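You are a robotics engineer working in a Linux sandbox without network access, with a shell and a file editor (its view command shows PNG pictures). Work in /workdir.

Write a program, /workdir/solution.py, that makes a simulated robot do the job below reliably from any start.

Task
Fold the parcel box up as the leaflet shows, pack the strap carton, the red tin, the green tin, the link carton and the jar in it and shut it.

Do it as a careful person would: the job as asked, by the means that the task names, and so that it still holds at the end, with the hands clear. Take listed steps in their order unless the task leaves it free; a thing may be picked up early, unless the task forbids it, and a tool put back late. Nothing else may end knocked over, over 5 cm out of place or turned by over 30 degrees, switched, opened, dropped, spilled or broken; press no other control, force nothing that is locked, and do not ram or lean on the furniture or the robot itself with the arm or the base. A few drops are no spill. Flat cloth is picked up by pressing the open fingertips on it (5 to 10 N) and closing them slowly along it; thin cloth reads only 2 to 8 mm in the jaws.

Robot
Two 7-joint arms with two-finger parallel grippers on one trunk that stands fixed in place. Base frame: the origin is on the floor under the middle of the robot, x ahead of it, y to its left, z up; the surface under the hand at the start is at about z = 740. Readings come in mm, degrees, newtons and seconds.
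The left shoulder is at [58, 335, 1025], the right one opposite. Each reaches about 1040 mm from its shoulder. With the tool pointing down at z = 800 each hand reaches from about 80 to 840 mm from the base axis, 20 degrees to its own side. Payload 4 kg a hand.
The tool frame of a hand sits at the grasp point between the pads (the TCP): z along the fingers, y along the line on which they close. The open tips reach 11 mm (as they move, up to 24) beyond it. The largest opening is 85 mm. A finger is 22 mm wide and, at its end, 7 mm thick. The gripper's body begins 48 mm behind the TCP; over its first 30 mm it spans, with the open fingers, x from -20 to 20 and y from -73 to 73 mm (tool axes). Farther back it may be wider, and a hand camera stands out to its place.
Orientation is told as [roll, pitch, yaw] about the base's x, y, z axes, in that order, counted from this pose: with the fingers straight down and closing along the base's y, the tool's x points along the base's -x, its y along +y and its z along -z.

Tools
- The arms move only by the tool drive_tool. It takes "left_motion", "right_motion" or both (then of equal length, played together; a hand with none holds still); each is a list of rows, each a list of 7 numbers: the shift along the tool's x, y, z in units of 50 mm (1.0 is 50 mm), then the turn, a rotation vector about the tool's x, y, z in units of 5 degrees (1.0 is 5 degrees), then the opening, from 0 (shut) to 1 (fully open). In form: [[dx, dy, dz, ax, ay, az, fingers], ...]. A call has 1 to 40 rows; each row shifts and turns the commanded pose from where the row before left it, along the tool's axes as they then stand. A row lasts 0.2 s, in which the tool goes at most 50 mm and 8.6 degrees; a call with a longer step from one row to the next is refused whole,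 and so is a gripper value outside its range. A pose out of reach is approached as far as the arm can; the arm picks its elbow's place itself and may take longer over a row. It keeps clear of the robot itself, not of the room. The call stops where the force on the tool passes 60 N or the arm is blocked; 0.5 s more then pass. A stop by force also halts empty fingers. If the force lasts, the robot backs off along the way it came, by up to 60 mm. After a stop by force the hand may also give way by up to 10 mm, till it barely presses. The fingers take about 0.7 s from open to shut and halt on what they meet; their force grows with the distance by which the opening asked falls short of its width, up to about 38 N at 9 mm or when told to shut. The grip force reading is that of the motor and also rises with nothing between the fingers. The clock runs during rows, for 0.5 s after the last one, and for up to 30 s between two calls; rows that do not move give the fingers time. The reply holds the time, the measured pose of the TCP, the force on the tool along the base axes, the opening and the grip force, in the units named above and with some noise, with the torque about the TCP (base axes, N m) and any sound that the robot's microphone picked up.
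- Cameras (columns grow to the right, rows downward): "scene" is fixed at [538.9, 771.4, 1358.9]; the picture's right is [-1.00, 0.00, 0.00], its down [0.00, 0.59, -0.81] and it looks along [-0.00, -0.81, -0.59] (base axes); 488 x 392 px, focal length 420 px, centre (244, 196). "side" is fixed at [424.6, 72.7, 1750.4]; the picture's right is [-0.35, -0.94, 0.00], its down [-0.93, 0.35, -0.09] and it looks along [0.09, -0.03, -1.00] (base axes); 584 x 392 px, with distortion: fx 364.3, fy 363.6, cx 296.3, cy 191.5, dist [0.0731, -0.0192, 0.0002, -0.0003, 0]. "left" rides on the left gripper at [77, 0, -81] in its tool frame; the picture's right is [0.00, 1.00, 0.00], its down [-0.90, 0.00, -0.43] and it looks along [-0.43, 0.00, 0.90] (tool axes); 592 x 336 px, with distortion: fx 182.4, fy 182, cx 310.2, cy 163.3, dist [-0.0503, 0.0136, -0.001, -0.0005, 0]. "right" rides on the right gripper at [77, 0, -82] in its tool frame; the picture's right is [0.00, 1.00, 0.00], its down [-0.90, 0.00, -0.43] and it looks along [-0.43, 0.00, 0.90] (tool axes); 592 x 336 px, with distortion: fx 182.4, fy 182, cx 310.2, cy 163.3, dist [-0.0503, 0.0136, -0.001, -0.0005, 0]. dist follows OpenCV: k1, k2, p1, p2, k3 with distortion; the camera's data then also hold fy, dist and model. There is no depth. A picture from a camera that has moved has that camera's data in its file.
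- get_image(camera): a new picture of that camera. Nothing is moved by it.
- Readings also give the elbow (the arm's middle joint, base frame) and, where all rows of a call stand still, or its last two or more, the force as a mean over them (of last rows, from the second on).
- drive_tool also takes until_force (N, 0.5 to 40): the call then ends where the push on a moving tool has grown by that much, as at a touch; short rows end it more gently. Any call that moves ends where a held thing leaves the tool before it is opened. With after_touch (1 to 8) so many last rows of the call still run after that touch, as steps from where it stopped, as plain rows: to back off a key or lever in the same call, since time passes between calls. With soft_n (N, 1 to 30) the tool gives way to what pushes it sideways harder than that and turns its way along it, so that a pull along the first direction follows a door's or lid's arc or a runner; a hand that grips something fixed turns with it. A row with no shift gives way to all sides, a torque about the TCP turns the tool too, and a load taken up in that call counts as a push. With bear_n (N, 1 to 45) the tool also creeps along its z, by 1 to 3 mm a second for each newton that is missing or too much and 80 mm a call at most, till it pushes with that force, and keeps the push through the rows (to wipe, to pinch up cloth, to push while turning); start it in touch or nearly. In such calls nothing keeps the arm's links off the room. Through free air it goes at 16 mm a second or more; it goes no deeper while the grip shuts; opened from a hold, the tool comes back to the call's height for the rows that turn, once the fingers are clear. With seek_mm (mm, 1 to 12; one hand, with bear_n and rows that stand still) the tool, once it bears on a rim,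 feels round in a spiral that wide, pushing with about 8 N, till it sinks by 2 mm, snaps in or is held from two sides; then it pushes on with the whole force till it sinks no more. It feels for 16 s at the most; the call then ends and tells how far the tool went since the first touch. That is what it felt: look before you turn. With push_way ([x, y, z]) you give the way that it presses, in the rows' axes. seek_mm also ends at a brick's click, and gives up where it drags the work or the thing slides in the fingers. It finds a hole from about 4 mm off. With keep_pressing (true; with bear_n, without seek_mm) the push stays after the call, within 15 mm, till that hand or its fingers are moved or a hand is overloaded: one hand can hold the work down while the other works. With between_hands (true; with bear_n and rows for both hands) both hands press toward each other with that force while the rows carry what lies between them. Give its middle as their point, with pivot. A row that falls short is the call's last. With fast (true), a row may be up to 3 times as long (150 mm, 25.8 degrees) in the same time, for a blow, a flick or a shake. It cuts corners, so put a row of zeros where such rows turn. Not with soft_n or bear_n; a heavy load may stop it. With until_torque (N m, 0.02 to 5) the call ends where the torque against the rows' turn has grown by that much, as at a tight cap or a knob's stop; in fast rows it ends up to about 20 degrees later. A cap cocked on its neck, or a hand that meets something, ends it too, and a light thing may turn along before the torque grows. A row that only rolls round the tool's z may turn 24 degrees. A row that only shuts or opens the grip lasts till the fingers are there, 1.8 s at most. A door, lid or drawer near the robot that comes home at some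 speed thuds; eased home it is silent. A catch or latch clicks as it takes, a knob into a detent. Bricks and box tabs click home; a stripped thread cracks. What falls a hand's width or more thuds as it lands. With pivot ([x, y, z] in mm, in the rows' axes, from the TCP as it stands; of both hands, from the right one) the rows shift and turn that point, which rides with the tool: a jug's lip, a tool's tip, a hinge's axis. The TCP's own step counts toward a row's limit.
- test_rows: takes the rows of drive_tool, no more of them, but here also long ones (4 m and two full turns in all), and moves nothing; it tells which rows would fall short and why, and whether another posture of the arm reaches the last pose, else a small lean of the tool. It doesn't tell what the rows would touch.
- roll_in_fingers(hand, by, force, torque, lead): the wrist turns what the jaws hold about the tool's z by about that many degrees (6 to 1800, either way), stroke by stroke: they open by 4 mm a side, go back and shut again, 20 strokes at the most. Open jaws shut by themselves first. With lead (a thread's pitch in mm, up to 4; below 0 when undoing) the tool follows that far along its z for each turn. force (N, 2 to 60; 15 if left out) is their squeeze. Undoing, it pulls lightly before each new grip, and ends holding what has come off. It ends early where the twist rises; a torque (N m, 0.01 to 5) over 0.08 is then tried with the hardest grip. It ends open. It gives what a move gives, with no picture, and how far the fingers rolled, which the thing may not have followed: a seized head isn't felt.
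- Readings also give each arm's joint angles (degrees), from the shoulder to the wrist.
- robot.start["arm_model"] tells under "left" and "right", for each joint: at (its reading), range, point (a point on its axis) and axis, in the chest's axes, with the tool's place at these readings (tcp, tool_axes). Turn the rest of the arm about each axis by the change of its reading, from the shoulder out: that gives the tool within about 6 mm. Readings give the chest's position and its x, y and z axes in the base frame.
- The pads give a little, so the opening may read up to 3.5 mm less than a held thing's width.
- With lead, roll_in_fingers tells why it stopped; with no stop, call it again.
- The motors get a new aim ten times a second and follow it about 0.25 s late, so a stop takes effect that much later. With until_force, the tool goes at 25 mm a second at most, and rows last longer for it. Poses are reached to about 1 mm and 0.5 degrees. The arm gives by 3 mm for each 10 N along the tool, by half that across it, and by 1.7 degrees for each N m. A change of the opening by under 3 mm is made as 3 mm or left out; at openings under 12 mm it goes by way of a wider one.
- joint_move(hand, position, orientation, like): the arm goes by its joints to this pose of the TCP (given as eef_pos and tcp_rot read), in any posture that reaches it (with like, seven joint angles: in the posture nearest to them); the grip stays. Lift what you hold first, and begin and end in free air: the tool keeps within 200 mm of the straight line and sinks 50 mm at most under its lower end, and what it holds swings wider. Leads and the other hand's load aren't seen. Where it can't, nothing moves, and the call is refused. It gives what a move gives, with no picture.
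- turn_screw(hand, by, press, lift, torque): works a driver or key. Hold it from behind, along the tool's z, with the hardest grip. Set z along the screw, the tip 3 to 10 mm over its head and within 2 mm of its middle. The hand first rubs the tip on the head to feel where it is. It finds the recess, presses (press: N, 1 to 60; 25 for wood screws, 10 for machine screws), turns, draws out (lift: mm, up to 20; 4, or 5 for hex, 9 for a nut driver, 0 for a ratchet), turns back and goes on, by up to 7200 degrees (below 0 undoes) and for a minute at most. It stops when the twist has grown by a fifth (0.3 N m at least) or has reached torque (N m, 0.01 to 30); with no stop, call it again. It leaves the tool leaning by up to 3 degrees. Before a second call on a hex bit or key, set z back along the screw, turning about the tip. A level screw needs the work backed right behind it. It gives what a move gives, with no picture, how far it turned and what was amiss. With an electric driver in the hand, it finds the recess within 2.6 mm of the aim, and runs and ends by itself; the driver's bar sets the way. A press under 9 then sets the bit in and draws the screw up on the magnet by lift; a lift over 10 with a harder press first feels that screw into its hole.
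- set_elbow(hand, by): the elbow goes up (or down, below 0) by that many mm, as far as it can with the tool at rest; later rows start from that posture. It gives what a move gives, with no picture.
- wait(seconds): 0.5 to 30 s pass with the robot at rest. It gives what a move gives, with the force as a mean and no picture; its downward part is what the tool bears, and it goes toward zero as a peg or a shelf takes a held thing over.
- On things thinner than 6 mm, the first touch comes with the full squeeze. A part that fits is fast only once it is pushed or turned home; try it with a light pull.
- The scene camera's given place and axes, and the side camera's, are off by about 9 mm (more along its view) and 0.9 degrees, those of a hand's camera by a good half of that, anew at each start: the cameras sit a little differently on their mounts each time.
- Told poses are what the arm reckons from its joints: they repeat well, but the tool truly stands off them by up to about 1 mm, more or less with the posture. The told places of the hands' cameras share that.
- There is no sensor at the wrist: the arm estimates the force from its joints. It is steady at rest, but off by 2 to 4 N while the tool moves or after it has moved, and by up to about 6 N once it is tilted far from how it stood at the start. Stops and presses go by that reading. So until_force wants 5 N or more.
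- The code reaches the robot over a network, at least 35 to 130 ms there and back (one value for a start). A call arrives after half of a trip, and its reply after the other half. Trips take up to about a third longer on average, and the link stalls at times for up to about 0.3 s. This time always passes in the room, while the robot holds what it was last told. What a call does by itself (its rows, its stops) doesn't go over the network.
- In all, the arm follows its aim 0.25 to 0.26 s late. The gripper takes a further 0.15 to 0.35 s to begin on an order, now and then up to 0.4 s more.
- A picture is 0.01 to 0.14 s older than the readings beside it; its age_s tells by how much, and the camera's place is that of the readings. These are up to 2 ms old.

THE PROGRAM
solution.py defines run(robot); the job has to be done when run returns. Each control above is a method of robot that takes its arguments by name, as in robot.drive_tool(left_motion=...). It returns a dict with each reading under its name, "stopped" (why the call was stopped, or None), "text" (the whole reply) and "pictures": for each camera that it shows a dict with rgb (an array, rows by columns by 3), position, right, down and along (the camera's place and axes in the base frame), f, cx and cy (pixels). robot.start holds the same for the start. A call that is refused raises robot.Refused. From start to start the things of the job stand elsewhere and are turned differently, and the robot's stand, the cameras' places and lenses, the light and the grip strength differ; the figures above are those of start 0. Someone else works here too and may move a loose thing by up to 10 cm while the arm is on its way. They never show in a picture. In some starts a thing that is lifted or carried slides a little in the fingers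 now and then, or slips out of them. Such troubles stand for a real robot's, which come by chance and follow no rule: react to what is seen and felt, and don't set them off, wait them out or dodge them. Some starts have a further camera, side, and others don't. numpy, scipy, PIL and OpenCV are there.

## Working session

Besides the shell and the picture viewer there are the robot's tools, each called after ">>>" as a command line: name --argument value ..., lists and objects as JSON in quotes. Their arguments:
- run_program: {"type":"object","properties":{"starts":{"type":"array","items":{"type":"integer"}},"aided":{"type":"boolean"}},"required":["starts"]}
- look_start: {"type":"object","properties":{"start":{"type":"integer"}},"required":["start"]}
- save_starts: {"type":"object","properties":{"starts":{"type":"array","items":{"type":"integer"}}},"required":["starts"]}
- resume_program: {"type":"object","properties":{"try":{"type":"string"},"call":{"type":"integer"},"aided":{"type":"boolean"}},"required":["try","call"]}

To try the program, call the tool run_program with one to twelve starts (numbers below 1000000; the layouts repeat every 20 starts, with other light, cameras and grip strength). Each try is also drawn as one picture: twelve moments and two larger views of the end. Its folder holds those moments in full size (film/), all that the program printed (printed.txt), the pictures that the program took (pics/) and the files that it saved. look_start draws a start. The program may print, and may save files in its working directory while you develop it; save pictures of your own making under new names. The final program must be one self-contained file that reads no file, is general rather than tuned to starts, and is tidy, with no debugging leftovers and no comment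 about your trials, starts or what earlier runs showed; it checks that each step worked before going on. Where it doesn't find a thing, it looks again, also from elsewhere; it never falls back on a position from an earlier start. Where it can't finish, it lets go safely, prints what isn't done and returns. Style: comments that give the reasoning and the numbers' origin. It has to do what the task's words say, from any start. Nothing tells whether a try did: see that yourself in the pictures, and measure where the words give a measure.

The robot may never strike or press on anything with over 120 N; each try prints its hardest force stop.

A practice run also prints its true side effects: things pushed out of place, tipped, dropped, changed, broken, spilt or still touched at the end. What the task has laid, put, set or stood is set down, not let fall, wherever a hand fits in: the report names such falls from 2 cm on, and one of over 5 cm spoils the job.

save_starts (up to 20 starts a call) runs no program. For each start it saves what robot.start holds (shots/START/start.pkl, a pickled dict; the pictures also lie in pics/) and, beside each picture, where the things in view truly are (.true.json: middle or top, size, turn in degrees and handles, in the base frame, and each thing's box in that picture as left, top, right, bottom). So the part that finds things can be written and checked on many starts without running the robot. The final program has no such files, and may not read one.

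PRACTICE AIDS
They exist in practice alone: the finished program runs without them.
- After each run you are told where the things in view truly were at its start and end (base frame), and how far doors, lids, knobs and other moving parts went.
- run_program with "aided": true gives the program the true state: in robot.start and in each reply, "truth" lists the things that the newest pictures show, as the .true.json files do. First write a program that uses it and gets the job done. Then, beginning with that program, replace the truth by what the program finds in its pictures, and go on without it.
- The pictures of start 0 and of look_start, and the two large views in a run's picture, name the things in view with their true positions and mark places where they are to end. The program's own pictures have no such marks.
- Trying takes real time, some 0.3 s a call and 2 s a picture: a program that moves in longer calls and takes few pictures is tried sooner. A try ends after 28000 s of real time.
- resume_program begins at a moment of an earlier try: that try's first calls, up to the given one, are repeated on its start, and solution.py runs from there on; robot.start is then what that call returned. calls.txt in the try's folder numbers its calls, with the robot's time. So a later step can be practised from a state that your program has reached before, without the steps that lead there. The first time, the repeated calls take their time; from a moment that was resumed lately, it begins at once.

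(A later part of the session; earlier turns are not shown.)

```bash
cd /workdir/w; cat p/f_pack.py
```

```text
# ---------------------------------------------------------------------------------------------
# Packing and shutting.
# ---------------------------------------------------------------------------------------------
BITE = 14.0                              # the fingertips go this far down from a standing thing's top
SQUEEZE = 12.0                           # asked that much narrower than a thing, the grip is at its hardest
CARRY = 58.0                             # a carried thing's foot: 13 mm over the walls, in case it slides
HOVER = 75.0                             # the fingertips' height for a close look
PITCHES = (0, -15, 15, -30, 30)          # of a hand that takes a tilted thing, or lays it down


def astride(tip, camera, pitch, gap):
    """A hand that is pitched about the line on which its fingers close."""
    return Pose(tip, camera, pitch * level(camera), gap)


def hull(pose):
    """Points on the lowest faces of the fingers, of their links, of the gripper's body and of the camera.

    The gap between the fingertips counts too: a wall in it would be gripped along with the thing.
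    """
    tips = tip_length(pose.gap)
    points = [(x, s * (pose.gap / 2 + out), tips - up) for x in np.linspace(-11, 11, 5) for s in SIDES
              for out, up in ((0, 0), (6, 0), (13, 6), (13, 20), (15, 34), (24, 45))]
    points += [(x, y * pose.gap, tips) for x in (-11, 0, 11) for y in np.linspace(-0.4, 0.4, 11)]
    points += [(x, y, -48) for x in (-20, 20) for y in np.linspace(-73, 73, 7)]
    points += [(x, y, -70) for x in (-35, 50, 75, 100) for y in (-30, 0, 30)]
    return pose.tcp + np.array(points) @ pose.axes.T


def headroom(pose, obstacles):
    """How close a hand passes to any of some points on its way straight down to a pose."""
    apart = hull(pose)[:, None] - obstacles
    apart[..., 2] = np.maximum(apart[..., 2], 0)
    return np.linalg.norm(apart, axis=-1).min()


def sight(pose, point, obstacles):
    """How close the hand camera's line of sight to a point passes to any of some points above that one."""
    ray = pose.tcp + pose.axes @ [CAMERA_OUT, 0, tip_length(0) - CAMERA_UP] - point
    apart = obstacles[obstacles[:, 2] > point[2] + 10] - point
    return np.linalg.norm(apart - np.outer(np.clip(apart @ ray / (ray @ ray), 0, 1), ray), axis=1).min()


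class Packer(Folder):
    """Packs the things and shuts the lid."""

    def __init__(self, rig):
        super().__init__(rig)
        self.views, self.overviews = [], 0
        self.packed = {}                             # the solids of the things in the box, in its frame
        self.handled = {}                            # where the fingers last had to do with a thing
        self.place = None                            # where in the box the thing in hand is to go
        self.tried = []                              # thing, hand and axes of each grip at a fallen thing

    def overview(self):
        """Pictures of the table all round the box; each time they are taken from somewhat other places."""
        self.views, self.overviews = [], self.overviews + 1
        aside = self.overviews % 3 - 1
        for hand in HANDS:
            self.withdraw(OTHER[hand])
            # From this height the fingertips clear the standing leaflets, which are 265 mm high.
            self.views += [self.look(hand, (x, SIGN[hand] * (y - 50 * abs(aside))),
                                     SIGN[hand] * (camera + 40 * aside), 400)
                           for x, y, camera in ((300, 260, 0), (620, 300, -45), (700, 220, 45))]
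        self.room = Room(self.views, self.box)

    def look_in(self, hand):
        """A picture from over the box, which also brings the box's place up to date."""
        self.withdraw(OTHER[hand])
        view = self.look(hand, self.box.world((0, -20, 0)), 0, self.ceiling + CAMERA_UP)
        box, share = self.read([view])
        if share > 0.9:
            self.box = box
        else:
            self.locate()
        return view

    def free_place(self, thing):
        """A thing's place in the box, moved aside if one that was packed before lies within 6 mm of it."""
        def cost(shift):
            overlap = max([thing.inset(solid - (*thing.place + shift, 0), thing.turn).max() + 6
                           for solid in self.packed.values()] + [0])
            return 3 * overlap + np.linalg.norm(shift)
        return thing.place + min((np.array([x, y]) for x in range(-8, 9, 2) for y in range(-8, 9, 2)), key=cost)

    def in_box(self, thing, hand):
        """The middle and axes of a thing that stands in its place, else None."""
        view = self.look_in(hand)
        misfit, foot, yaw = thing.spot(view, self.box.world((*self.place, CARD)), 30, alone=False)
        return thing.upright(foot, yaw) if misfit < 1 and self.settled(thing, *thing.upright(foot, yaw)) else None

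    def settled(self, thing, middle, axes, slack=0.0):
        """Whether a thing lies flat on the box's floor, near enough to its place to leave room for the others."""
        *spot, z = self.box.local(middle)
        aslant = (thing.length - thing.width) / 2 * abs(axes[:, 0] @ level(self.box.yaw + thing.turn + 90))
        return (max(np.linalg.norm(spot - self.place), aslant) < 8 + slack and thing.askew(axes) < 15
                and z - thing.extent(axes, Z) / 2 < CARD + 8)

    def find(self, thing, afresh):
        """Where a thing stands on the table, as well as the overview tells."""
        for again in range(3):
            if again or afresh or not self.views:
                self.overview()
            if found := thing.seek(self.views):
                return found
        # It may have been knocked over, and is then looked for by its shape.
        self.handled.setdefault(thing, self.bumps[-1][0] if self.bumps else self.box.origin)
        raise Hitch("it was not found")

    def track(self, thing, number):
        """Looks all round the place where a thing was last handled for how it lies now, else gives None."""
        last, others = self.handled[thing], [self.box.world(solid) for solid in self.packed.values()]
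        self.overview()
        hand, turn = "left" if last[1] > 0 else "right", 20 * (number % 3 - 1)
        self.withdraw(OTHER[hand])
        grid = Grid((*last[:2], self.table + 20), 300, 2.0)
        evidence = thing.evidence(self.look(hand, last, 2 * turn, 400), grid, self.box, others)
        # A patch of its colour and size stands out; one that has fallen seldom gets further than 100 mm.
        small, large = (cv2.GaussianBlur(evidence, (0, 0), thing.width / part) for part in (8, 2.5))
        score = small - 0.5 * large - np.linalg.norm(grid.points() - last, axis=-1) / 400
        score[self.room.inside(grid.points()) < 0] = -9
        obstacles = self.obstacles()
        for _ in range(3):
            spot = grid.place(*np.unravel_index(np.argmax(score), score.shape))
            score[np.linalg.norm(grid.points() - spot, axis=-1) < 35] = -9
            hand, views = "left" if spot[1] > 0 else "right", []
            self.withdraw(OTHER[hand])
            # Where the lid or a leaflet leaves a gap in the ring of views, the hand stands a little aside.
            for aside, camera in product((0, -60, 60), range(turn - 150, 171, 60)):
                pose = self.rig.in_reach(hand, Pose(spot + Z * HOVER + aside * level(camera + 90), camera, gap=80))
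                lens = pose.tip + CAMERA_OUT * level(camera)
                if (headroom(pose, obstacles) > 12 and self.room.clearance(hull(pose), tall=True).min() > 15
                        and all(np.linalg.norm((view.eye - lens)[:2]) > 65 for view in views)):
                    self.rig.fly(hand, pose, self.table + self.ceiling, still=3)
                    views.append(self.picture(hand))
            if len(views) > 1 and (lying := thing.trace(views, spot, self.box, others)):
                return lying
        return None

    def obstacles(self):
        return np.concatenate([self.box.carry(RIM_PANEL, RIM_PLACE), *map(self.box.world, self.packed.values())])

    def berth(self, thing, flip, pitch, height, gap):
        """The hand with a thing in its place; height is that of the fingertips over the box's floor."""
        return astride(self.box.world((*self.place, CARD + height)), self.box.yaw + thing.turn + flip, pitch, gap)

    def awkwardness(self, hand, pose, obstacles):
        """What speaks against bringing a hand down to a pose: its reach, the wrist's roll, what is in its way."""
        spans = [self.rig.span(hand, pose.but(Z * z)) for z in (0, HOVER)]
        roll = abs(wrap(pose.camera - heading(pose.wrist - self.rig.shoulder[hand])))
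        fingers = pose.tip + np.outer(SIDES, pose.axes[:, 1]) * (pose.gap / 2 + 10)
        room = headroom(pose, obstacles)
        return (20 * max(0, NEAREST - min(spans), max(spans) - FARTHEST) + 0.03 * roll + max(0, roll - 140)
                + 2 * max(0, 12 - room) + 40 * max(0, 5 - room) + max(0, 14 - self.room.clearance(fingers).min()) ** 2
                + 3 * max(0, 15 - self.room.clearance(hull(pose), tall=True).min()))

    def plan(self, thing, foot, yaw):
        """For a standing thing: the hand, the camera's heading at it, its flip in the box, and the pitch in both."""
        obstacles, height, options = self.obstacles(), thing.height - BITE, []
        for hand in HANDS:
            for pitch in (0, -7, 7, -14, 14):
                put, flip = min((self.awkwardness(hand, self.berth(thing, flip, pitch, height, thing.width + 10),
                                                  obstacles), flip) for flip in (0, 180))
                for camera in range(0, 360, 15) if thing.round else (yaw, yaw + 180):
                    grip = astride(foot + Z * height, camera, pitch, thing.width + 24)
                    hidden = 3 * max(0, 30 - sight(grip.but(z=self.table + HOVER), foot + Z * thing.height, obstacles))
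                    options.append((put + self.awkwardness(hand, grip, obstacles) + hidden + 2 * abs(pitch)
                                    + 30 * (SIGN[hand] * foot[1] < 0), hand, camera, flip, pitch))
        return min(options)[1:]

    def seize(self, hand, thing, grip, width):
        """Comes down astride a thing and grips it."""
        self.handled[thing] = grip.tip
        self.descend(hand, grip, 8)
        # Lying askew, it may turn in the grip till its narrowest side is between the fingers.
        narrowest = width if thing.round else min(width, thing.height)
        self.rig.move(hand, grip.but(gap=width).opened(narrowest - SQUEEZE), still=6)
        if not self.holds(hand) or self.rig.gap(hand) > width + 4:
            raise Hitch("the fingers missed it")

    def holds(self, hand):
        """The pads give, so the gap may read up to 3.5 mm narrower than the thing."""
        return self.rig.gap(hand) > self.rig.aim[hand].gap + SQUEEZE - 5

    def pick(self, thing, foot, yaw):
        """Grips a thing that stands on the table, after a close look. Gives the hand and how it is to be put."""
        height = thing.height - BITE
        for _ in range(TRIES):
            hand, camera, flip, pitch = self.plan(thing, foot, yaw)
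            self.withdraw(OTHER[hand])
            self.lift(hand)
            self.travel(hand, astride(foot + Z * HOVER, camera, pitch, thing.width + 24))
            self.rig.wait(0.5)
            view, expected = self.picture(hand), (foot, yaw)
            misfit, foot, yaw = thing.spot(view, foot, 130)
            if misfit > 1:
                raise Hitch("it is no longer where it was")
            foot, yaw = thing.measure(view, foot, yaw)
            turn = 0 if thing.round else wrap(2 * (yaw - expected[1])) / 2
            if np.linalg.norm(foot - expected[0]) < 12 and abs(turn) < 12:
                break
        grip = astride(foot + Z * height, camera + turn, pitch, thing.width + 24)
        self.rig.move(hand, grip.but(z=foot[2] + thing.height + 30))
        self.seize(hand, thing, grip, thing.width)
        return hand, (flip, pitch, height, thing.width), height

    def grips(self, thing, middle, axes):
        """The ways to take hold of a thing as it lies: (what speaks against it, hand, pose, width)."""
        if not thing.round:                          # across its most level sides, but a long one not by its ends
            ways = sorted(axes.T[thing.length > 60:], key=lambda axis: abs(axis[2]))
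            closings = [heading(axis) for axis in ways if abs(axis[2]) < abs(ways[0][2]) + 0.3]
        elif thing.askew(axes) > 15:                 # a tilted can has one level diameter
            closings = [heading(axes[:, 2]) + 90]
        else:
            closings = range(0, 180, 15)
        obstacles = self.obstacles()
        for hand, closing, side, pitch in product(HANDS, closings, (-90, 90), PITCHES):
            camera, width, options = closing + side, thing.extent(axes, level(closing)), []
            # The fingertips go 2 mm past its middle, if need be a little to one side or less deep.
            for shift in np.array([(0, 0, 0), (-5, 0, 0), (5, 0, 0), (0, -3, 0), (0, 3, 0), (0, 0, 4), (0, 0, 7)]):
                grip = astride(middle + turned(Z, camera) @ shift - 2 * Z, camera, pitch, width + 12)
                cost = np.abs(shift) @ (1, 2, 2) + 0.2 * abs(pitch) + 3 * max(0, width - thing.width)
                options.append((cost + self.awkwardness(hand, grip, obstacles), hand, grip, width))
            cost, hand, grip, width = cheapest(options)
            # A grip that has failed would likely do so again.
            repeats = sum(old[:2] == (thing, hand) and np.abs(old[2] - grip.axes).max() < 0.2 for old in self.tried)
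            yield cost + 40 * repeats, hand, grip, width

    def retrieve(self, thing, middle, axes):
        """Grips a thing as it lies. Pitched one way here and the other in the box, the hand turns it nearly flat."""
        obstacles, options = self.obstacles(), []
        for (cost, hand, grip, width), flip, pitch in product(self.grips(thing, middle, axes), (0, 180), PITCHES):
            turn = self.berth(thing, flip, pitch, 0, width).axes @ grip.axes.T
            height = thing.extent(turn @ axes, Z) / 2 + (turn @ (grip.tip - middle))[2]
            askew = thing.askew(turn @ axes)         # let go under about 50 degrees, each thing lies down flat
            options.append((cost + askew + 10 * max(0, askew - 40) + 0.2 * abs(pitch),
                            hand, grip, (flip, pitch, height, width)))
        _, hand, grip, put = cheapest(
            (cost + self.awkwardness(hand, self.berth(thing, *put[:3], put[3] + 10), obstacles), hand, grip, put)
            for cost, hand, grip, put in sorted(options, key=lambda option: option[0])[:200])
        if headroom(grip, obstacles) < 3:
            self.draw_out(thing, middle, axes, obstacles)
            raise Hitch("there was no room for the fingers")
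        self.tried.append((thing, hand, grip.axes))
        self.withdraw(OTHER[hand])
        self.lift(hand)
        self.travel(hand, grip.but(Z * (thing.extent(axes, Z) / 2 + 25)))
        self.seize(hand, thing, grip, put[3])
        return hand, put, max(grip.tip[2] - self.table, put[2])

    def draw_out(self, thing, middle, axes, obstacles):
        """Moves a thing that lies hard by the walls to where there is room, while the other hand holds the box."""
        frame, solid = Frame(self.box, 1 if self.box.local(middle)[0] > 0 else -1), thing.solid(middle, axes)
        around = (obstacles - middle)[obstacles[:, 2] > middle[2], :2]
        way = max(map(level, range(0, 360, 10)), key=lambda way: np.linalg.norm(around - 25 * way[:2], axis=1).min())
        top = Pose(solid[solid[:, 2] > solid[:, 2].max() - 3].mean(0), frame.way(0))
        self.handled[thing] = middle
        self.begin(frame, top.but(z=self.table + self.ceiling))
        self.hold_corner(frame)
        if top.tip[2] > self.table + WALL + 8:       # it stands out over the walls, and is pushed from behind
            start, stroke = top.but(-38 * way, z=self.table + WALL + 5), 55 * way
            self.descend(frame.hand, start.but(z=top.tip[2] + 15))
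        else:                                        # it is drawn along by the fingertips' friction
            self.descend(frame.hand, top.but(Z * 8))
            self.rig.move(frame.hand, top.but(-Z * 10), step=3, until_force=6)
            start, stroke = self.rig.pose(frame.hand).but(-Z * 6 / STIFFNESS), 25 * way
        self.rig.move(frame.hand, start, start.but(stroke), step=3)
        self.rig.move(frame.hand, start.but(stroke + Z * 40), step=10)

    def carry(self, hand, goal, hang):
        """Takes what hangs that far under the fingertips to above a pose, low and round the open lid."""
        height = self.table + CARRY + hang

        def detour(pose):
            x, y, _ = self.box.local(pose.tip)
            wide = np.copysign(max(abs(x), WING_X + 75), x)
            corners = [(x, y, 0), (wide, y, 0), (wide, 0, 0)] if y > 40 and abs(x) + y > 190 else [(x, y, 0)]
            return [Pose([*self.box.world(corner)[:2], height], pose.camera, pose.lean, pose.gap) for corner in corners]
        if self.rig.aim[hand].tip[2] < height + 10:
            out = detour(self.rig.aim[hand])
            self.rig.move(hand, out[0], step=15, laden=True)
            self.rig.move(hand, *out, step=25, laden=True)
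        back = detour(goal)[::-1]
        self.rig.fly(hand, back[0], self.rig.aim[hand].tip[2], step=25, laden=True)
        self.rig.move(hand, *back, step=25, still=3, laden=True)
        if not self.holds(hand):
            raise Hitch("it slipped out")

    def set_down(self, hand, goal):
        """Lowers a held thing till it stands, and lets go."""
        self.rig.move(hand, goal.but(z=self.rig.aim[hand].tip[2]), laden=True)
        self.rig.move(hand, goal.but(-8 * Z), step=5, until_force=7, laden=True)
        here = self.rig.pose(hand)
        # One that slid in the fingers stands early too, but by less than any thing is high.
        if here.tip[2] > goal.tip[2] + 15:
            raise Hitch("it came down on something")
        here = here.opened(self.rig.gap(hand) + 12)
        self.rig.move(hand, here, still=5)
        self.rig.move(hand, here.but(z=self.table + HOVER + 20), step=15)

    def bring(self, thing, hand, put, hang):
        """Sets a held thing in its place. If that fails with it still in the fingers, it is put back."""
        source = self.rig.aim[hand]

        def goal():
            return self.berth(thing, *put).opened(source.gap)
        try:
            self.carry(hand, goal(), hang)
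            # A picture from this close can't place the box, but it shows whether it is still there.
            box, share = self.read([self.picture(hand)])
            if share < 0.8 or np.linalg.norm(box.origin - self.box.origin) + 2 * abs(box.yaw - self.box.yaw) > 6:
                self.look_in(hand)
                self.withdraw(OTHER[hand])
                self.carry(hand, goal(), hang)
            self.set_down(hand, goal())
        except Hitch:
            if self.holds(hand):
                self.withdraw(OTHER[hand])
                self.carry(hand, source, hang)
                self.set_down(hand, source)
            raise
        finally:
            self.handled[thing] = self.rig.aim[hand].tip

    def stow(self, thing, number):
        """Finds a thing, takes it to its place and looks whether it is there."""
        self.place = self.free_place(thing)
        # Now and then the whole table is searched instead, in case something else was taken for it.
        lying = thing in self.handled and number % 4 and self.track(thing, number)
        if not (lying and self.settled(thing, *lying, slack=np.clip(3 * number - 6, 0, 12))):
            hand, put, hang = self.retrieve(thing, *lying) if lying else self.pick(thing, *self.find(thing, number))
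            self.bring(thing, hand, put, hang)
            lying = self.in_box(thing, hand)
        if lying:
            self.packed[thing] = self.box.local(thing.solid(*lying))
        return bool(lying)

    def tilt_lid(self, frame):
        """Sets the crease between the back wall and the lid, which then rests at about 35 degrees."""
        lean = self.reaching_lean(frame, -15, 235)
        self.begin(frame, frame.pose(-15, 200, self.ceiling, 90, (lean, 0)))
        self.hold_corner(frame)
        self.swing_lid(frame, -15, lean, 64)
        self.locate()

    @staticmethod
    def straddle(frame, front, back, z, lean=0.0):
        """The hand over the lid, by the y of both fingertips and the back one's height. A lean lowers the front one."""
        gap = (back - front) / cosd(lean)
        return frame.pose(0, (front + back) / 2, z - gap / 2 * sind(lean), 0, (lean, 270), gap=gap)

    def lower_lid(self, frame):
        """The back finger brings the lid down to about 25 degrees, with the front one before the flap."""
        def behind(back, lid, out):
            y, z = self.on_lid(back, lid, out)
            return self.straddle(frame, y - STROKE, y, z + 3)
        back, lid = self.box.angles["back"], self.box.angles["lid"]
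        # The finger slides toward the crease as the lid comes down, so that the other passes the flap.
        way = [behind(back - 14, lid - 6, 112).but(z=behind(back, lid, 108).tip[2])]
        way += [behind(b, max(a, lid + 3), out) for b, a, out in (
            (back + 10, 38, 112), (80, 38, 110), (90, 40, 100), (90, 50, 88), (90, 60, 76), (90, 68, 66))]
        if self.ajar() < 25:                         # the flap stands on the front wall
            way = [behind(90, 68, 66)]
        self.begin(frame, way[0].but(z=self.table + self.ceiling))
        self.hold_corner(frame)
        self.descend(frame.hand, way[0])
        self.rig.move(frame.hand, *way, step=8)

    def guide_flap(self, frame, deepest):
        """The front finger bends the flap in and guides it behind the wall like a shoehorn. Tells if it went in.

        As far as the arm reaches, the finger leans away from the flap's crease, which would jam on it.
        """
        lean = next((tilt for tilt in (12, 8, 4)
                     if self.rig.span(frame.hand, self.straddle(frame, deepest, 6, 72, tilt)) < FARTHEST + 8), 0)
        for front, z, share in ((-69, 72, 0), (-61, 72, 0.5), (deepest, 72, 1), (deepest, 62, 1),
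                                (deepest - 4, 57, 0.67), (-69, 53, 0)):
            self.rig.move(frame.hand, self.straddle(frame, front, 6, z, share * lean), step=3, still=2)
        return self.rig.lag(frame.hand)[2] < 4       # inside, it holds the hand up by 2 mm; on the wall, by 6

    def tuck_flap(self, frame):
        """Shuts the lid with its flap behind the front wall, whose inner face is at y = -61."""
        def span(*place):
            return self.straddle(frame, *place)
        self.lower_lid(frame)
        if any(self.guide_flap(frame, deepest) for deepest in (-51.5, -48, -55)):
            self.rig.move(frame.hand, span(-75, 6, 53), span(-75, 6, 44), step=3, until_force=15)
            # The lid creeps open until its wings have snapped past the back ears. That takes about
            # 8 N at its edge, so the finger goes there low enough to keep the flap in.
            self.rig.move(frame.hand, span(-75, 6, 57), span(-82, -42, 60), step=6, still=3)
            self.rig.move(frame.hand, span(-82, -42, 38), step=3, until_force=20)
            self.rig.wait(SETTLE)
        here = self.rig.aim[frame.hand]
        self.rig.move(frame.hand, here.but(Z * 20), here.but(z=self.table + 160), step=8)
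        self.box.angles.update(back=88, lid=90)
        self.doubts["flap"] = (30, 120)
        self.locate()

    def press_lid(self, frame):
        """Presses the lid's edge home, a little past level."""
        self.withdraw(frame.other)
        self.travel(frame.hand, frame.pose(0, -45, 90, 0), 110)
        self.rig.move(frame.hand, frame.pose(0, -45, 43, 0), step=3, until_force=20)
        self.rig.wait(SETTLE)
        self.rig.move(frame.hand, frame.pose(0, -45, 70, 0), step=4)
        self.box.angles.update(back=88, lid=92)
        self.locate()

    def ajar(self):
        """The lid's angle to the level. It is 15 degrees when the flap's edge stands on the front wall."""
        return 180 - self.box.angles["back"] - self.box.angles["lid"]

    def shut(self, number):
        self.doubts.update(back=(24, 96), lid=(-9, 99))
        self.outlooks = across(20) + [(250, 0, 0)]   # only a slanting view shows a lid that is ajar
        if self.box.angles["lid"] < 25:
            self.tilt_lid(Frame.of(self.box, self.nearer_hand()))
        if self.ajar() > 12:
            self.tuck_flap(Frame.of(self.box, self.nearer_hand()))
        if self.ajar() <= 12:
            self.press_lid(Frame.of(self.box, self.nearer_hand()))
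        return self.ajar() < 6

    def place_for_packing(self, number):
        """The raised lid mustn't come to hang over a thing, or close beside it."""
        return self.slide(540, [(x, y, 0) for x in (-120, -60, 0, 60, 120) for y in (90, 130)],
                          [(x, y, 0) for x in (-100, 100) for y in (-60, 90)]) or number

    def pack(self):
        if self.box.origin[0] > 575:                 # the front wall is on the far side, at the end of the reach
            self.attempt("sliding the box", self.place_for_packing)
        for thing in THINGS:
            # Getting back a thing that has slipped may take several goes.
            self.attempt("packing the " + thing.name, self.stow, thing, tries=2 * TRIES)
        self.attempt("shutting the lid", self.shut)


def run(robot):
    job = Packer(Rig(robot))
    stages = {"finding the blank": job.survey, "folding the box": job.fold, "packing and shutting it": job.pack}
    try:
        for stage in list(stages):
            stages[stage]()
            del stages[stage]
    except Exception as trouble:                     # whatever it was, the hands must still come clear
        print(f"Gave up: {trouble}. Not done: {', '.join(stages)}.")
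    for hand in HANDS:
        try:
            job.withdraw(hand)
        except (Hitch, robot.Refused) as hitch:
            print(f"The {hand} hand could not be taken clear: {hitch}")
```

```bash
cd /workdir/w; cat p/e_fold.py
```

```text
# ---------------------------------------------------------------------------------------------
# Folding.
# ---------------------------------------------------------------------------------------------
# A crease that is held at an angle for 6 s comes to rest at 0.6 of it.
SETTLE, KEEP = 6.5, 0.6
GIVE = 9.0                               # arms and card give: a crease bends that much less than asked
HALF_X, HALF_Y = 11.0, 7.0               # the shut fingertips' half size along the tool's x and y
STIFFNESS = 3.0                          # N for each mm that the tool is asked into a thing


def lowest(pose):
    """How far the fingertips' lowest corner lies under their middle."""
    return HALF_X * abs(pose.axes[2, 0]) + (HALF_Y + pose.gap / 2) * abs(pose.axes[2, 1])


def standing(pose):
    """The pose raised so that its lowest corner is where its middle was."""
    return pose.but(Z * lowest(pose))


class Folder(Eyes):
    """The steps of the leaflet."""

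    drawn = 0.0

    def attempt(self, what, step, *arguments, tries=TRIES):
        """Runs a step until it reports that it worked. After a hitch the box is looked at afresh."""
        self.doubts, self.outlooks, lost = {}, across(20), False
        for number in range(tries):
            try:
                if lost:
                    self.locate()
                    lost = False
                if step(*arguments, number):
                    return
            except (Hitch, self.rig.robot.Refused) as hitch:
                print(f"{what}: {hitch}")
                lost = True
        raise Hitch(f"{what} did not work")

    def begin(self, frame, waiting):
        """Takes the working hand to where it waits, clear of the place that the other will hold."""
        self.withdraw(frame.other)
        self.travel(frame.hand, waiting)

    def hold(self, hand, pose, force, bias=(0, 0, 0), height=None):
        """Sets a hand on the card and presses. bias loads it against the push that is to come."""
        pose = standing(pose)
        self.travel(hand, pose.but(Z * 5), height)
        self.rig.move(hand, pose.but(-Z * force / STIFFNESS), step=3, still=3)
        # A leaning hand is softer, so the rest of the way goes by the force that the first part gave.
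        scale = force / max(self.rig.force(hand)[2], force / 2)
        self.rig.move(hand, pose.but(bias - Z * scale * force / STIFFNESS), step=3, still=2)
        if self.rig.force(hand)[2] < 0.4 * force:
            raise Hitch("the holding hand found nothing to press on")
        self.drawn = float(np.linalg.norm(bias))     # till that push comes, the card has gone along

    def reaching_lean(self, frame, x, y):
        """The least lean toward its own side with which a hand reaches a spot on the table."""
        return next((tilt for tilt in range(0, 22, 2)
                     if self.rig.span(frame.hand, frame.pose(x, y, 0, 0, (tilt, 0))) < FARTHEST), 22)

    def pusher(self, frame, crease, outward, lean=0.0, flank=False):
        """Poses of the shut fingers by where their face is: how far out from a crease, and how high.

        The face is a finger's back, which takes least room but has a ledge 6 mm from the tip, or
        else the flat flank. The fingers lean in a little, so that this face meets the table.
        """
        camera = outward if flank else 0 if outward % 180 else frame.ahead

        def at(out, z):
            x, y, _ = np.array([*crease, 0]) + level(outward) * (out + (HALF_X if flank else HALF_Y))
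            return standing(frame.pose(x, y, z, camera, (1, outward + 180), (lean, 0)))
        return at

    def lift_edge(self, hand, at, depth, way, push, number):
        """Lifts a flat panel's edge along a way, given as (out, z, share of the push), and lets it down again.

        No finger gets under 3 mm card, but friction lifts an edge that is pushed inward, with push N.
        Tells whether the edge was still felt at the top.
        """
        outward, start = at(1, 0).tip - at(0, 0).tip, depth + self.drawn + 6 + 3 * (number % 3)
        self.travel(hand, at(start + 2, 6))
        self.rig.move(hand, at(start, -5), step=3, still=1)
        self.rig.move(hand, at(depth - 12, -5), step=4, still=2)
        preload = 12 * float(np.clip((push + 2 * number) / max(self.rig.force(hand) @ outward, 1), 1, push / 11))
        self.rig.move(hand, at(depth - preload, -4), step=4, still=1)
        self.rig.move(hand, *[at(out - preload * share, z) for out, z, share in way], step=4.5, still=1)
        felt = self.rig.lag(hand) @ outward > 2.5
        self.rig.wait(4)
        top = way[-1][1]
        self.rig.move(hand, at(depth - 6, top + 4), at(depth + 14, top - 4), step=10)
        return felt

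    def bend_panel(self, hand, at, depth, angle):
        """Gets under a panel that stands off the table, bends it to an angle and lets it set."""
        arm, scale = 0.72 * depth, depth / WALL
        self.rig.move(hand, at(depth + 8, 5), step=12)
        self.rig.move(hand, at(depth - 2, 6), at(30.5 * scale, 17 * scale), at(15.5 * scale, 25 * scale),
                      *[at(arm * cosd(a) - 1.5 * sind(a), 1.5 + arm * sind(a) + 1.5 * cosd(a))
                        for a in np.linspace(90, angle, 6)], step=4.5)
        self.rig.wait(SETTLE)
        self.rig.move(hand, at(0, depth), at(20, depth + 15), step=10)

    def crease(self, hand, name, at, depth, angle, number):
        """Folds a side, a wing or the flap while the other hand holds."""
        self.doubts[name] = (0, 120)
        if self.box.angles.get(name, 0) < 15:
            # Lifted to about 50 degrees, it springs back to about 25. The flap has the longest crease.
            self.lift_edge(hand, at, depth, [(depth * cosd(a), 0.3 + (depth - 7) * sind(a) + min(a / 3, 2), 1 - a / 120)
                                             for a in range(4, 49, 4)], 24 if name == "flap" else 19, number)
        else:
            self.travel(hand, at(depth + 8, depth))
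        self.bend_panel(hand, at, depth, angle)
        self.box.angles[name] = KEEP * (angle - GIVE)

    def freest(self, frame, spots):
        """The first of some spots for the fingers that has room around it, else the one with most."""
        room = self.room.clearance([frame.point(*spot) for spot in spots])
        return spots[int(np.argmax(np.minimum(room, 30)))]

    def hold_across(self, frame, x, y, bias=0.0):
        """The other hand presses with two fingertips, so that the card can't turn, leaning out of the way."""
        self.hold(frame.other, frame.pose(x, y, CARD, 0, (25, 180), gap=51), 34, bias * level(frame.way(0)))

    def fold_side(self, side, number):
        """Beyond about 140 degrees the ears meet the flat walls and bend back, so the side stops there."""
        if number:                                   # something may have been put in the fingers' way
            self.map_room()
        frame, name = Frame(self.box, side), ("side", side)
        _, y = self.freest(frame, [(165, y) for y in (0, -15, 15, -30, 30, -45, 45)])
        self.begin(frame, frame.pose(175, y, 130, frame.ahead))
        self.hold_across(frame, -45, y)
        self.crease(frame.hand, name, self.pusher(frame, (SIDE_X, y), 0), WALL, 160, number)
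        self.doubts.update({(ear, side): (-45, 6) for ear in ("front ear", "back ear")})
        self.locate()
        return self.box.angles[name] > 75

    def fold_ears(self, side, number):
        """The ears stand upright on the side; the fingers sweep each of them round, inward.

        They push low down and flat on: higher up they would tip the side in and jam the ear on the card.
        """
        frame = Frame(self.box, side)
        names = {-1: ("front ear", side), 1: ("back ear", side)}
        self.doubts = {**{name: (-45, 120) for name in names.values()}, ("side", side): (60, 105)}
        self.begin(frame, frame.pose(175, 0, 130, frame.ahead))
        self.hold_across(frame, -45, 0)
        for end, name in names.items():
            now = self.box.angles.get(name, 0)
            if now > 70:
                continue

            def at(a, z=8.0):
                along, behind = np.array([-sind(a), end * cosd(a)]), np.array([cosd(a), end * sind(a)])
                x, y = [SIDE_X, end * EAR_Y] + 36 * along + (HALF_X + CARD / 2) * behind
                return frame.pose(x, y, z, end * max(a, 0) + 180 * (end * sind(frame.ahead) < 0))
            first = min(now, -15) - 25               # the side's fold leaves the ears bent outward
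            self.travel(frame.hand, at(first, 60), 70)
            self.descend(frame.hand, at(first))
            self.rig.move(frame.hand, *[at(a) for a in np.linspace(first, 145, 20)], step=9)
            self.rig.wait(SETTLE)
            self.rig.move(frame.hand, *[at(a) for a in range(130, 69, -15)], at(70, 70), step=12)
            self.box.angles[name] = 87
        # The ears' sweep leaves the side leaning out; it stays where it is pushed, within a few degrees.
        square = self.pusher(frame, (SIDE_X, 0), 0)
        self.travel(frame.hand, square(25, 28), 70)
        self.rig.move(frame.hand, square(-0.5, 28), step=4, still=4)
        self.rig.move(frame.hand, square(25, 28), step=12)
        self.locate()
        return min(self.box.angles[name] for name in names.values()) > 65

    def plan_slide(self, ideal, spots, supported):
        """The best place near the ideal x to which the box slides without touching anything.

        spots need room for the fingers there, and the supported points must be on the table.
        """
        box, room = self.box, self.room
        rim = box.carry(RIM_PANEL, RIM_PLACE)
        rim = box.local(rim[rim[:, 2] < self.table + 30][::3])
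        askew = wrap(2 * (box.yaw + 90)) / 2
        options = []
        for turn in np.linspace(0, -askew, 1 + int(abs(askew) / 4)):
            for dx in range(-200, 201, 10):
                for dy in range(-140, 141, 20):
                    goal = box.but(shift=(dx, dy), turn=turn)
                    cost = (abs(goal.origin[0] - ideal) + 0.5 * abs(goal.origin[1]) + 3 * abs(askew + turn)
                            + 0.15 * np.hypot(dx, dy) + 20 * bool(dx or dy or turn)
                            + 20 * max(0, 15 - room.inside(goal.world([*supported, *spots])).min())
                            + 10 * max(0, 30 - room.clearance(goal.world(spots)).min())
                            + 2 * max(0, 35 - room.clearance(goal.world(rim)).min()))
                    options.append((cost, dx, dy, turn))
        # What already lies close to the card may stay so, but mustn't come closer.
        least = np.minimum(room.clearance(box.world(rim)) - 2, 8)
        for _, dx, dy, turn in sorted(options):
            way = [box.but(shift=(dx * t, dy * t), turn=turn * t).world(rim) for t in np.linspace(1, 0, 12, False)]
            if all(np.all(room.clearance(points) >= least) for points in way):
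                return box.but(shift=(dx, dy), turn=turn)
        return box

    def wall_grip(self, goal, places=(10, -20, 35)):
        """A hand to take the box by a side wall to another place or tilt, and its pose at each share of the way."""
        start, tilts = self.box, [box.angles.get("base", 0) for box in (self.box, goal)]
        shares = np.linspace(0, 1, 12)

        def frame(hand, t):
            return Frame.of(start.but(shift=(goal.origin - start.origin) * t, turn=(goal.yaw - start.yaw) * t), hand)

        def grip(hand, y, plumb, t, gap=0.0):
            """The hand tips along with the box, and stands plumb at one share of the way."""
            tilt, upright = np.interp((t, plumb), (0, 1), tilts)
            spot = Y * BASE_Y + turned(X, -tilt) @ (SIDE_X, y - BASE_Y, 22)
            return frame(hand, t).pose(*spot, frame(hand, t).ahead, (tilt - upright, 90), gap=gap)

        def merit(hand, y, plumb):
            """The outer finger needs room all the way, and the arm must reach; the one on the box's side does best."""
            room = self.room.clearance([frame(hand, t).point(SIDE_X + 20, y) for t in shares])
            spans = np.array([self.rig.span(hand, grip(hand, y, plumb, t)) for t in shares])
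            return (min(room.min(), 26) - np.abs(spans - np.clip(spans, NEAREST + 15, FARTHEST)).max()
                    + 0.02 * (SIGN[hand] * (start.origin[1] + goal.origin[1]) / 2 - abs(y - places[0]))
                    - abs(plumb - 0.5))
        best = max(product(HANDS, places, np.linspace(0, 1, 9)), key=lambda choice: merit(*choice))
        return best[0], partial(grip, *best)

    def take_wall(self, hand, grip):
        self.travel(hand, grip(0, 36).but(Z * 38))
        self.descend(hand, grip(0, 36))
        self.rig.move(hand, grip(0), still=4)

    def move_box(self, goal):
        hand, grip = self.wall_grip(goal)
        self.withdraw(OTHER[hand])
        self.take_wall(hand, grip)
        self.rig.move(hand, *map(grip, np.linspace(0.1, 1, 10)), step=10, still=1, laden=True)
        self.rig.move(hand, grip(1, 30), still=4)
        self.box = goal
        self.locate()

    def slide(self, ideal, spots, supported):
        """Slides the box to where the next steps are in reach."""
        self.map_room()
        goal = self.plan_slide(ideal, np.array(spots, float), np.array(supported, float))
        if np.linalg.norm(goal.origin - self.box.origin) > 5 or abs(goal.yaw - self.box.yaw) > 2:
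            self.move_box(goal)
        return np.linalg.norm(self.box.origin - goal.origin) < 20

    def facing(self):
        """Whether the front wall is toward the robot."""
        return sind(self.box.yaw) < 0

    def place_for_front(self, number):
        return self.slide(440 if self.facing() else 490, [(0, -182, 0)],
                          [(x, y, 0) for x in (-80, 80) for y in (-145, 110)]) or number

    def place_for_lid(self, number):
        return self.slide(410 if self.facing() else 560, [(-153, 189, 0), (153, 189, 0), (-40, 292, 0), (40, 292, 0)],
                          [(x, y, 0) for x in (-100, 100) for y in (-60, 260)]) or number

    def roll_front(self, frame):
        """Rolls the front wall, its top and the inner wall over the ears, and stays on the inner wall."""
        hand, lean = frame.hand, self.reaching_lean(frame, 0, -180)
        at = self.pusher(frame, (0, -BASE_Y), 270, lean, flank=True)
        self.begin(frame, at(105, 130))
        self.hold(frame.other, frame.pose(-15, 52, CARD, -30, (30, 150)), 30, -10 * level(frame.way(90)))
        if self.box.angles.get("front", 0) < 25:
            # A first lift curls the card, so that its edge then meets the fingers 15 mm from their tip.
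            curl = [(90, 12, 1), (86, 26, 1), (79, 34, 0.8), (71, 41, 0.7)]
            if not any(self.lift_edge(hand, at, -FRONT_EDGE - BASE_Y, curl, 19, number) for number in range(3)):
                raise Hitch("the card's edge did not come up")
            self.rig.move(hand, at(98, 1), step=12)
            # The edge then rides on the fingers' face, up and over. Pushed lower down, the front
            # wall would go past upright and lever the sides apart.
            way = [at(88 * cosd(a) - 12, 88 * sind(a) - 4.5 - a / 12) for a in np.linspace(4, 75, 13)]
            way += [at(-8, 78), at(-26, 76), at(-40, 64)]
        else:
            # Once it has been rolled and let go, it stays curled, with its edge some 65 mm up.
            self.travel(hand, at(75, 50))
            way = [at(35, 58), at(10, 64), at(-12, 64), at(-30, 58)]
        self.rig.move(hand, *way, standing(frame.pose(0, -33, 47, 270, (max(12, lean), 0))), step=5)
        here = self.rig.aim[frame.other]
        self.rig.move(frame.other, here.but(8 * level(frame.way(90)) - 14 * here.axes[:, 2]), step=20)
        self.rig.move(frame.other, here.but(-60 * level(frame.way(0)) + 120 * Z))

    def lock_front(self, frame):
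        """One hand squeezes both walls together, which sets the tabs over their slots; the other presses."""
        def pinch(y, z, gap):
            return frame.pose(-62, y, z, 180, (12, 180), gap=gap)

        def finger(x, y, z):
            return frame.pose(x, y, z, 270, (12, 0))
        # The inner finger first comes down close to the fold, which squares the narrow top and pushes
        # the ears down. Else the inner wall would bend over them and leave the tabs too high.
        self.travel(frame.other, pinch(-65.5, 62, 23))
        self.rig.move(frame.other, pinch(-65.5, 36, 23), step=3, still=2)
        self.rig.move(frame.hand, finger(0, -28, 36), finger(0, -26, 19), step=4)
        # The squeeze needs the lever of the wall's edge, and follows that edge down its arc.
        self.rig.move(frame.other, pinch(-62, 50, 30), pinch(-53, 50, 54), pinch(-53, 20, 54), step=8)
        self.rig.move(frame.other, pinch(-56, 14, 43), pinch(-59, 9, 32), pinch(-61, 8, 25), step=2, still=1)
        # The tabs may dig into the base on their way. With the base held down, the rising grip draws them clear.
        self.rig.move(frame.hand, finger(0, -22, 12), finger(0, -22, -9), step=6)
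        self.rig.move(frame.other, pinch(-64, 9, 14), pinch(-65, 9, 0), step=2, still=4)
        for z in (14, 19, 24, 29):
            if self.rig.gap(frame.other) > 12.5:
                self.rig.move(frame.other, pinch(-65, z, 0), step=2, still=5)
        self.rig.move(frame.other, pinch(-65, 9, 0), step=3)
        self.rig.move(frame.hand, finger(0, -24, 80), finger(35, -64, 80), step=15)
        self.hold(frame.hand, finger(35, -64, 47), 35, height=80)
        self.rig.move(frame.other, pinch(-65, 2, 0), step=3)
        self.rig.move(frame.other, pinch(-65, 9, 40), still=5)
        self.rig.move(frame.other, pinch(-65, 110, 40))

    def fold_front(self, number):
        if number and self.box.angles.get("front", 0) < 25:
            self.place_for_front(number)
        frame = Frame.of(self.box, self.nearer_hand(-120))
        self.doubts = {"front": (0, 90)}
        pressed = self.box.angles.get("front", 0) > 80
        if pressed:                                  # it stands, but a tab has not been heard to take
            self.withdraw(frame.other)
            for x in (58, -58):
                self.hold(frame.hand, frame.pose(x, -64, 46, 0), 38, height=70)
                self.lift(frame.hand)
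        else:
            self.rig.clicks = 0
            self.roll_front(frame)
            self.lock_front(frame)
            self.box.angles["front"] = 90 if self.rig.clicks else 50
        self.locate()
        if self.box.angles["front"] > 80 and (self.rig.clicks >= 2 or pressed):
            # Left free in later fits, a leaning wall would pass for a shifted box.
            self.locked = dict.fromkeys(["front", *(("side", side) for side in SIDES)], 89.5)
            self.box.angles.update(self.locked)
        return bool(self.locked)

    def lid_frame(self):
        """The frame of the hand that is nearer to the flap, and where along the flap it works."""
        frame = Frame.of(self.box, self.nearer_hand(FLAP_Y))
        x = next((x for x in (0, 20, 40) if not self.reaching_lean(frame, x, 292)), 55)
        return frame, x, self.reaching_lean(frame, x, 292)

    def crease_back(self, number):
        """One hand holds the back wall down while the other tips the base up, to break that crease in.

        A crease is softer once it has been bent. Lifted by the lid, the lid's own might give first.
        """
        if number:
            self.tip_box(False)
            self.place_for_lid(number)
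        self.doubts.update(back=(0, 45), base=(0, 45))
        hand, grip = self.wall_grip(self.box.but({"base": 54}), (-20, 0))
        frame = Frame.of(self.box, hand)
        self.begin(frame, grip(0, 36).but(Z * 110))
        self.hold(frame.other, frame.pose(0, BASE_Y + 15, CARD, 0, (26, 180), (8, 90)), 36)
        self.take_wall(hand, grip)
        self.rig.move(hand, *map(grip, np.linspace(0.1, 1, 10)), step=8, laden=True)
        self.rig.wait(SETTLE)
        self.rig.move(hand, *map(grip, (0.9, 0.8, 0.7, 0.6, 0.5)), step=10, laden=True)
        self.lift(frame.other)
        self.rig.move(frame.other, self.rig.aim[frame.other].but(z=self.table + 140))
        self.rig.move(hand, *map(grip, (0.4, 0.3, 0.2, 0.1, 0)), step=10, still=1, laden=True)
        self.rig.move(hand, grip(0, 30), still=4)
        self.box.angles.update(back=23, lid=0)
        self.ceiling = 150.0
        self.locate()
        return self.box.angles["back"] > 12

    def raise_back(self, number):
        """Gets behind the lid's far edge and pushes the back wall upright."""
        if not self.tip_box(False):
            return False
        self.doubts.update(back=(0, 90), lid=(-9, 45))
        frame, x, lean = self.lid_frame()
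        self.begin(frame, frame.pose(x, FLAP_Y, self.ceiling, 90, (lean, 0)))
        self.hold(frame.other, frame.pose(x - 10, -25, CARD, 0, (25, 180)), 30)
        self.swing_lid(frame, x, lean, 15, LID + TUCK)     # the lid's own crease springs by that much
        self.locate()
        return self.box.angles["back"] > 35

    def tipped(self):
        return self.box.angles.get("base", 0) > 12

    def tip_box(self, over, number=0):
        """Tips the box over onto its back wall, or back onto its base. It rests in either pose."""
        self.doubts["base"] = (0, 60)
        if self.tipped() != over:
            self.ceiling = 215.0
            # Under the weight of the raised base the back wall's crease opens by 4 degrees.
            back = self.box.angles["back"] + (-4 if over else 4)
            self.move_box(self.box.but({"back": back, "base": over * back}))
        if not self.tipped():
            self.box.angles["base"] = 0
        self.ceiling = 150.0 if self.tipped() else 215.0
        return self.tipped() == over

    def lay_lid(self, number):
        """Only on the table can the lid be held for a fold, so the box is tipped back for the wings and the flap."""
        if not self.tip_box(True):
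            raise Hitch("the box did not stay on its back wall")
        if number:
            self.place_for_lid(number)

    def fold_wing(self, side, number):
        self.lay_lid(number)
        frame, name = Frame(self.box, side), ("wing", side)
        self.outlooks = across(150)
        _, y = self.freest(frame, [(153, y) for y in (189, 178, 200, 168, 210)])
        self.begin(frame, frame.pose(165, y, 130, frame.ahead))
        self.hold_across(frame, -30, y, 5)
        self.crease(frame.hand, name, self.pusher(frame, (WING_X, y), 0), TUCK, 162 + 3 * number, number)
        self.locate()
        return self.box.angles[name] > 84

    def fold_flap(self, number):
        """The flap is left short of square: its spring against the front wall keeps the lid shut."""
        self.lay_lid(number)
        frame, x, lean = self.lid_frame()
        at = self.pusher(frame, (x, FLAP_Y), 90, lean, flank=True)
        self.outlooks = across(FLAP_Y + 60 * sind(self.box.yaw))     # the camera then stands over the crease
        self.begin(frame, at(TUCK + 7, 130))
        self.hold(frame.other, frame.pose(x - 10, 145, CARD, 20, (30, 200)), 42, 8 * level(frame.way(90)))
        self.crease(frame.hand, "flap", at, TUCK, 114 + 2 * number, number)
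        self.locate()
        return self.box.angles["flap"] > 58

    def hold_corner(self, frame):
        """The other hand presses on a front corner, where the lid and its wings pass it."""
        self.hold(frame.other, frame.pose(-110, -61, 40.5, 180, (20, 180)), 22)

    @staticmethod
    def on_lid(back, lid, out=LID):
        """y and z of the point on the lid's outer face that lies out mm from its crease."""
        both = back + lid
        return (BASE_Y + WALL * cosd(back) + out * cosd(both) + CARD / 2 * sind(both),
                CARD / 2 + WALL * sind(back) + out * sind(both) - CARD / 2 * cosd(both))

    def swing_lid(self, frame, x, lean, lid, edge=LID):
        """Pushes the back wall upright and the lid on to an angle, lets both set and eases off."""
        def at(y, z):
            # The camera's side of the fingers is straight for 70 mm, so the lid's edge slides along it.
            return frame.pose(x, y + HALF_X, z, 90, (1.5, 270), (lean, 0))
        now = self.box.angles["back"], self.box.angles["lid"]
        y, z = self.on_lid(*now, edge)
        self.travel(frame.hand, at(min(y + 28, BASE_Y + WALL + edge + 12), max(z - 40, 8)))
        # The fingers rise faster than the lid's edge: friction then pulls the lid straight, not crooked.
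        way = [at(y, z - below) for back, below in zip(np.linspace(now[0], 90, 7), np.linspace(36, 10, 7))
               for y, z in [self.on_lid(back, now[1] + 6, edge)] if z - below > 8]
        over = [at(*self.on_lid(90, a, edge - 12)) for a in sorted({25, 45, lid}) if now[1] + 10 < a <= lid]
        self.rig.move(frame.hand, *way, *over, step=8)
        self.rig.wait(SETTLE)
        self.box.angles.update(back=KEEP * 90, lid=KEEP * lid)
        away = [at(*self.on_lid(back, KEEP * lid, edge - 12)) for back in (85, 70, 55, 42)]
        self.rig.move(frame.hand, *over[-2::-1], *away, away[-1].but(z=self.table + self.ceiling), step=10)

    def fold(self):
        for side in SIDES:
            self.attempt("folding a side", self.fold_side, side)
        for side in SIDES[::-1]:
            self.attempt("folding two ears", self.fold_ears, side)
        self.attempt("sliding the box", self.place_for_front)
        self.attempt("folding the front", self.fold_front)
        self.attempt("sliding the box", self.place_for_lid)
        self.attempt("creasing the back wall", self.crease_back)
        self.attempt("raising the back wall", self.raise_back)
        for side in SIDES:
            self.attempt("folding a wing", self.fold_wing, side)
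        self.attempt("folding the flap", self.fold_flap)
        self.attempt("standing the box on its base", self.tip_box, False)
```

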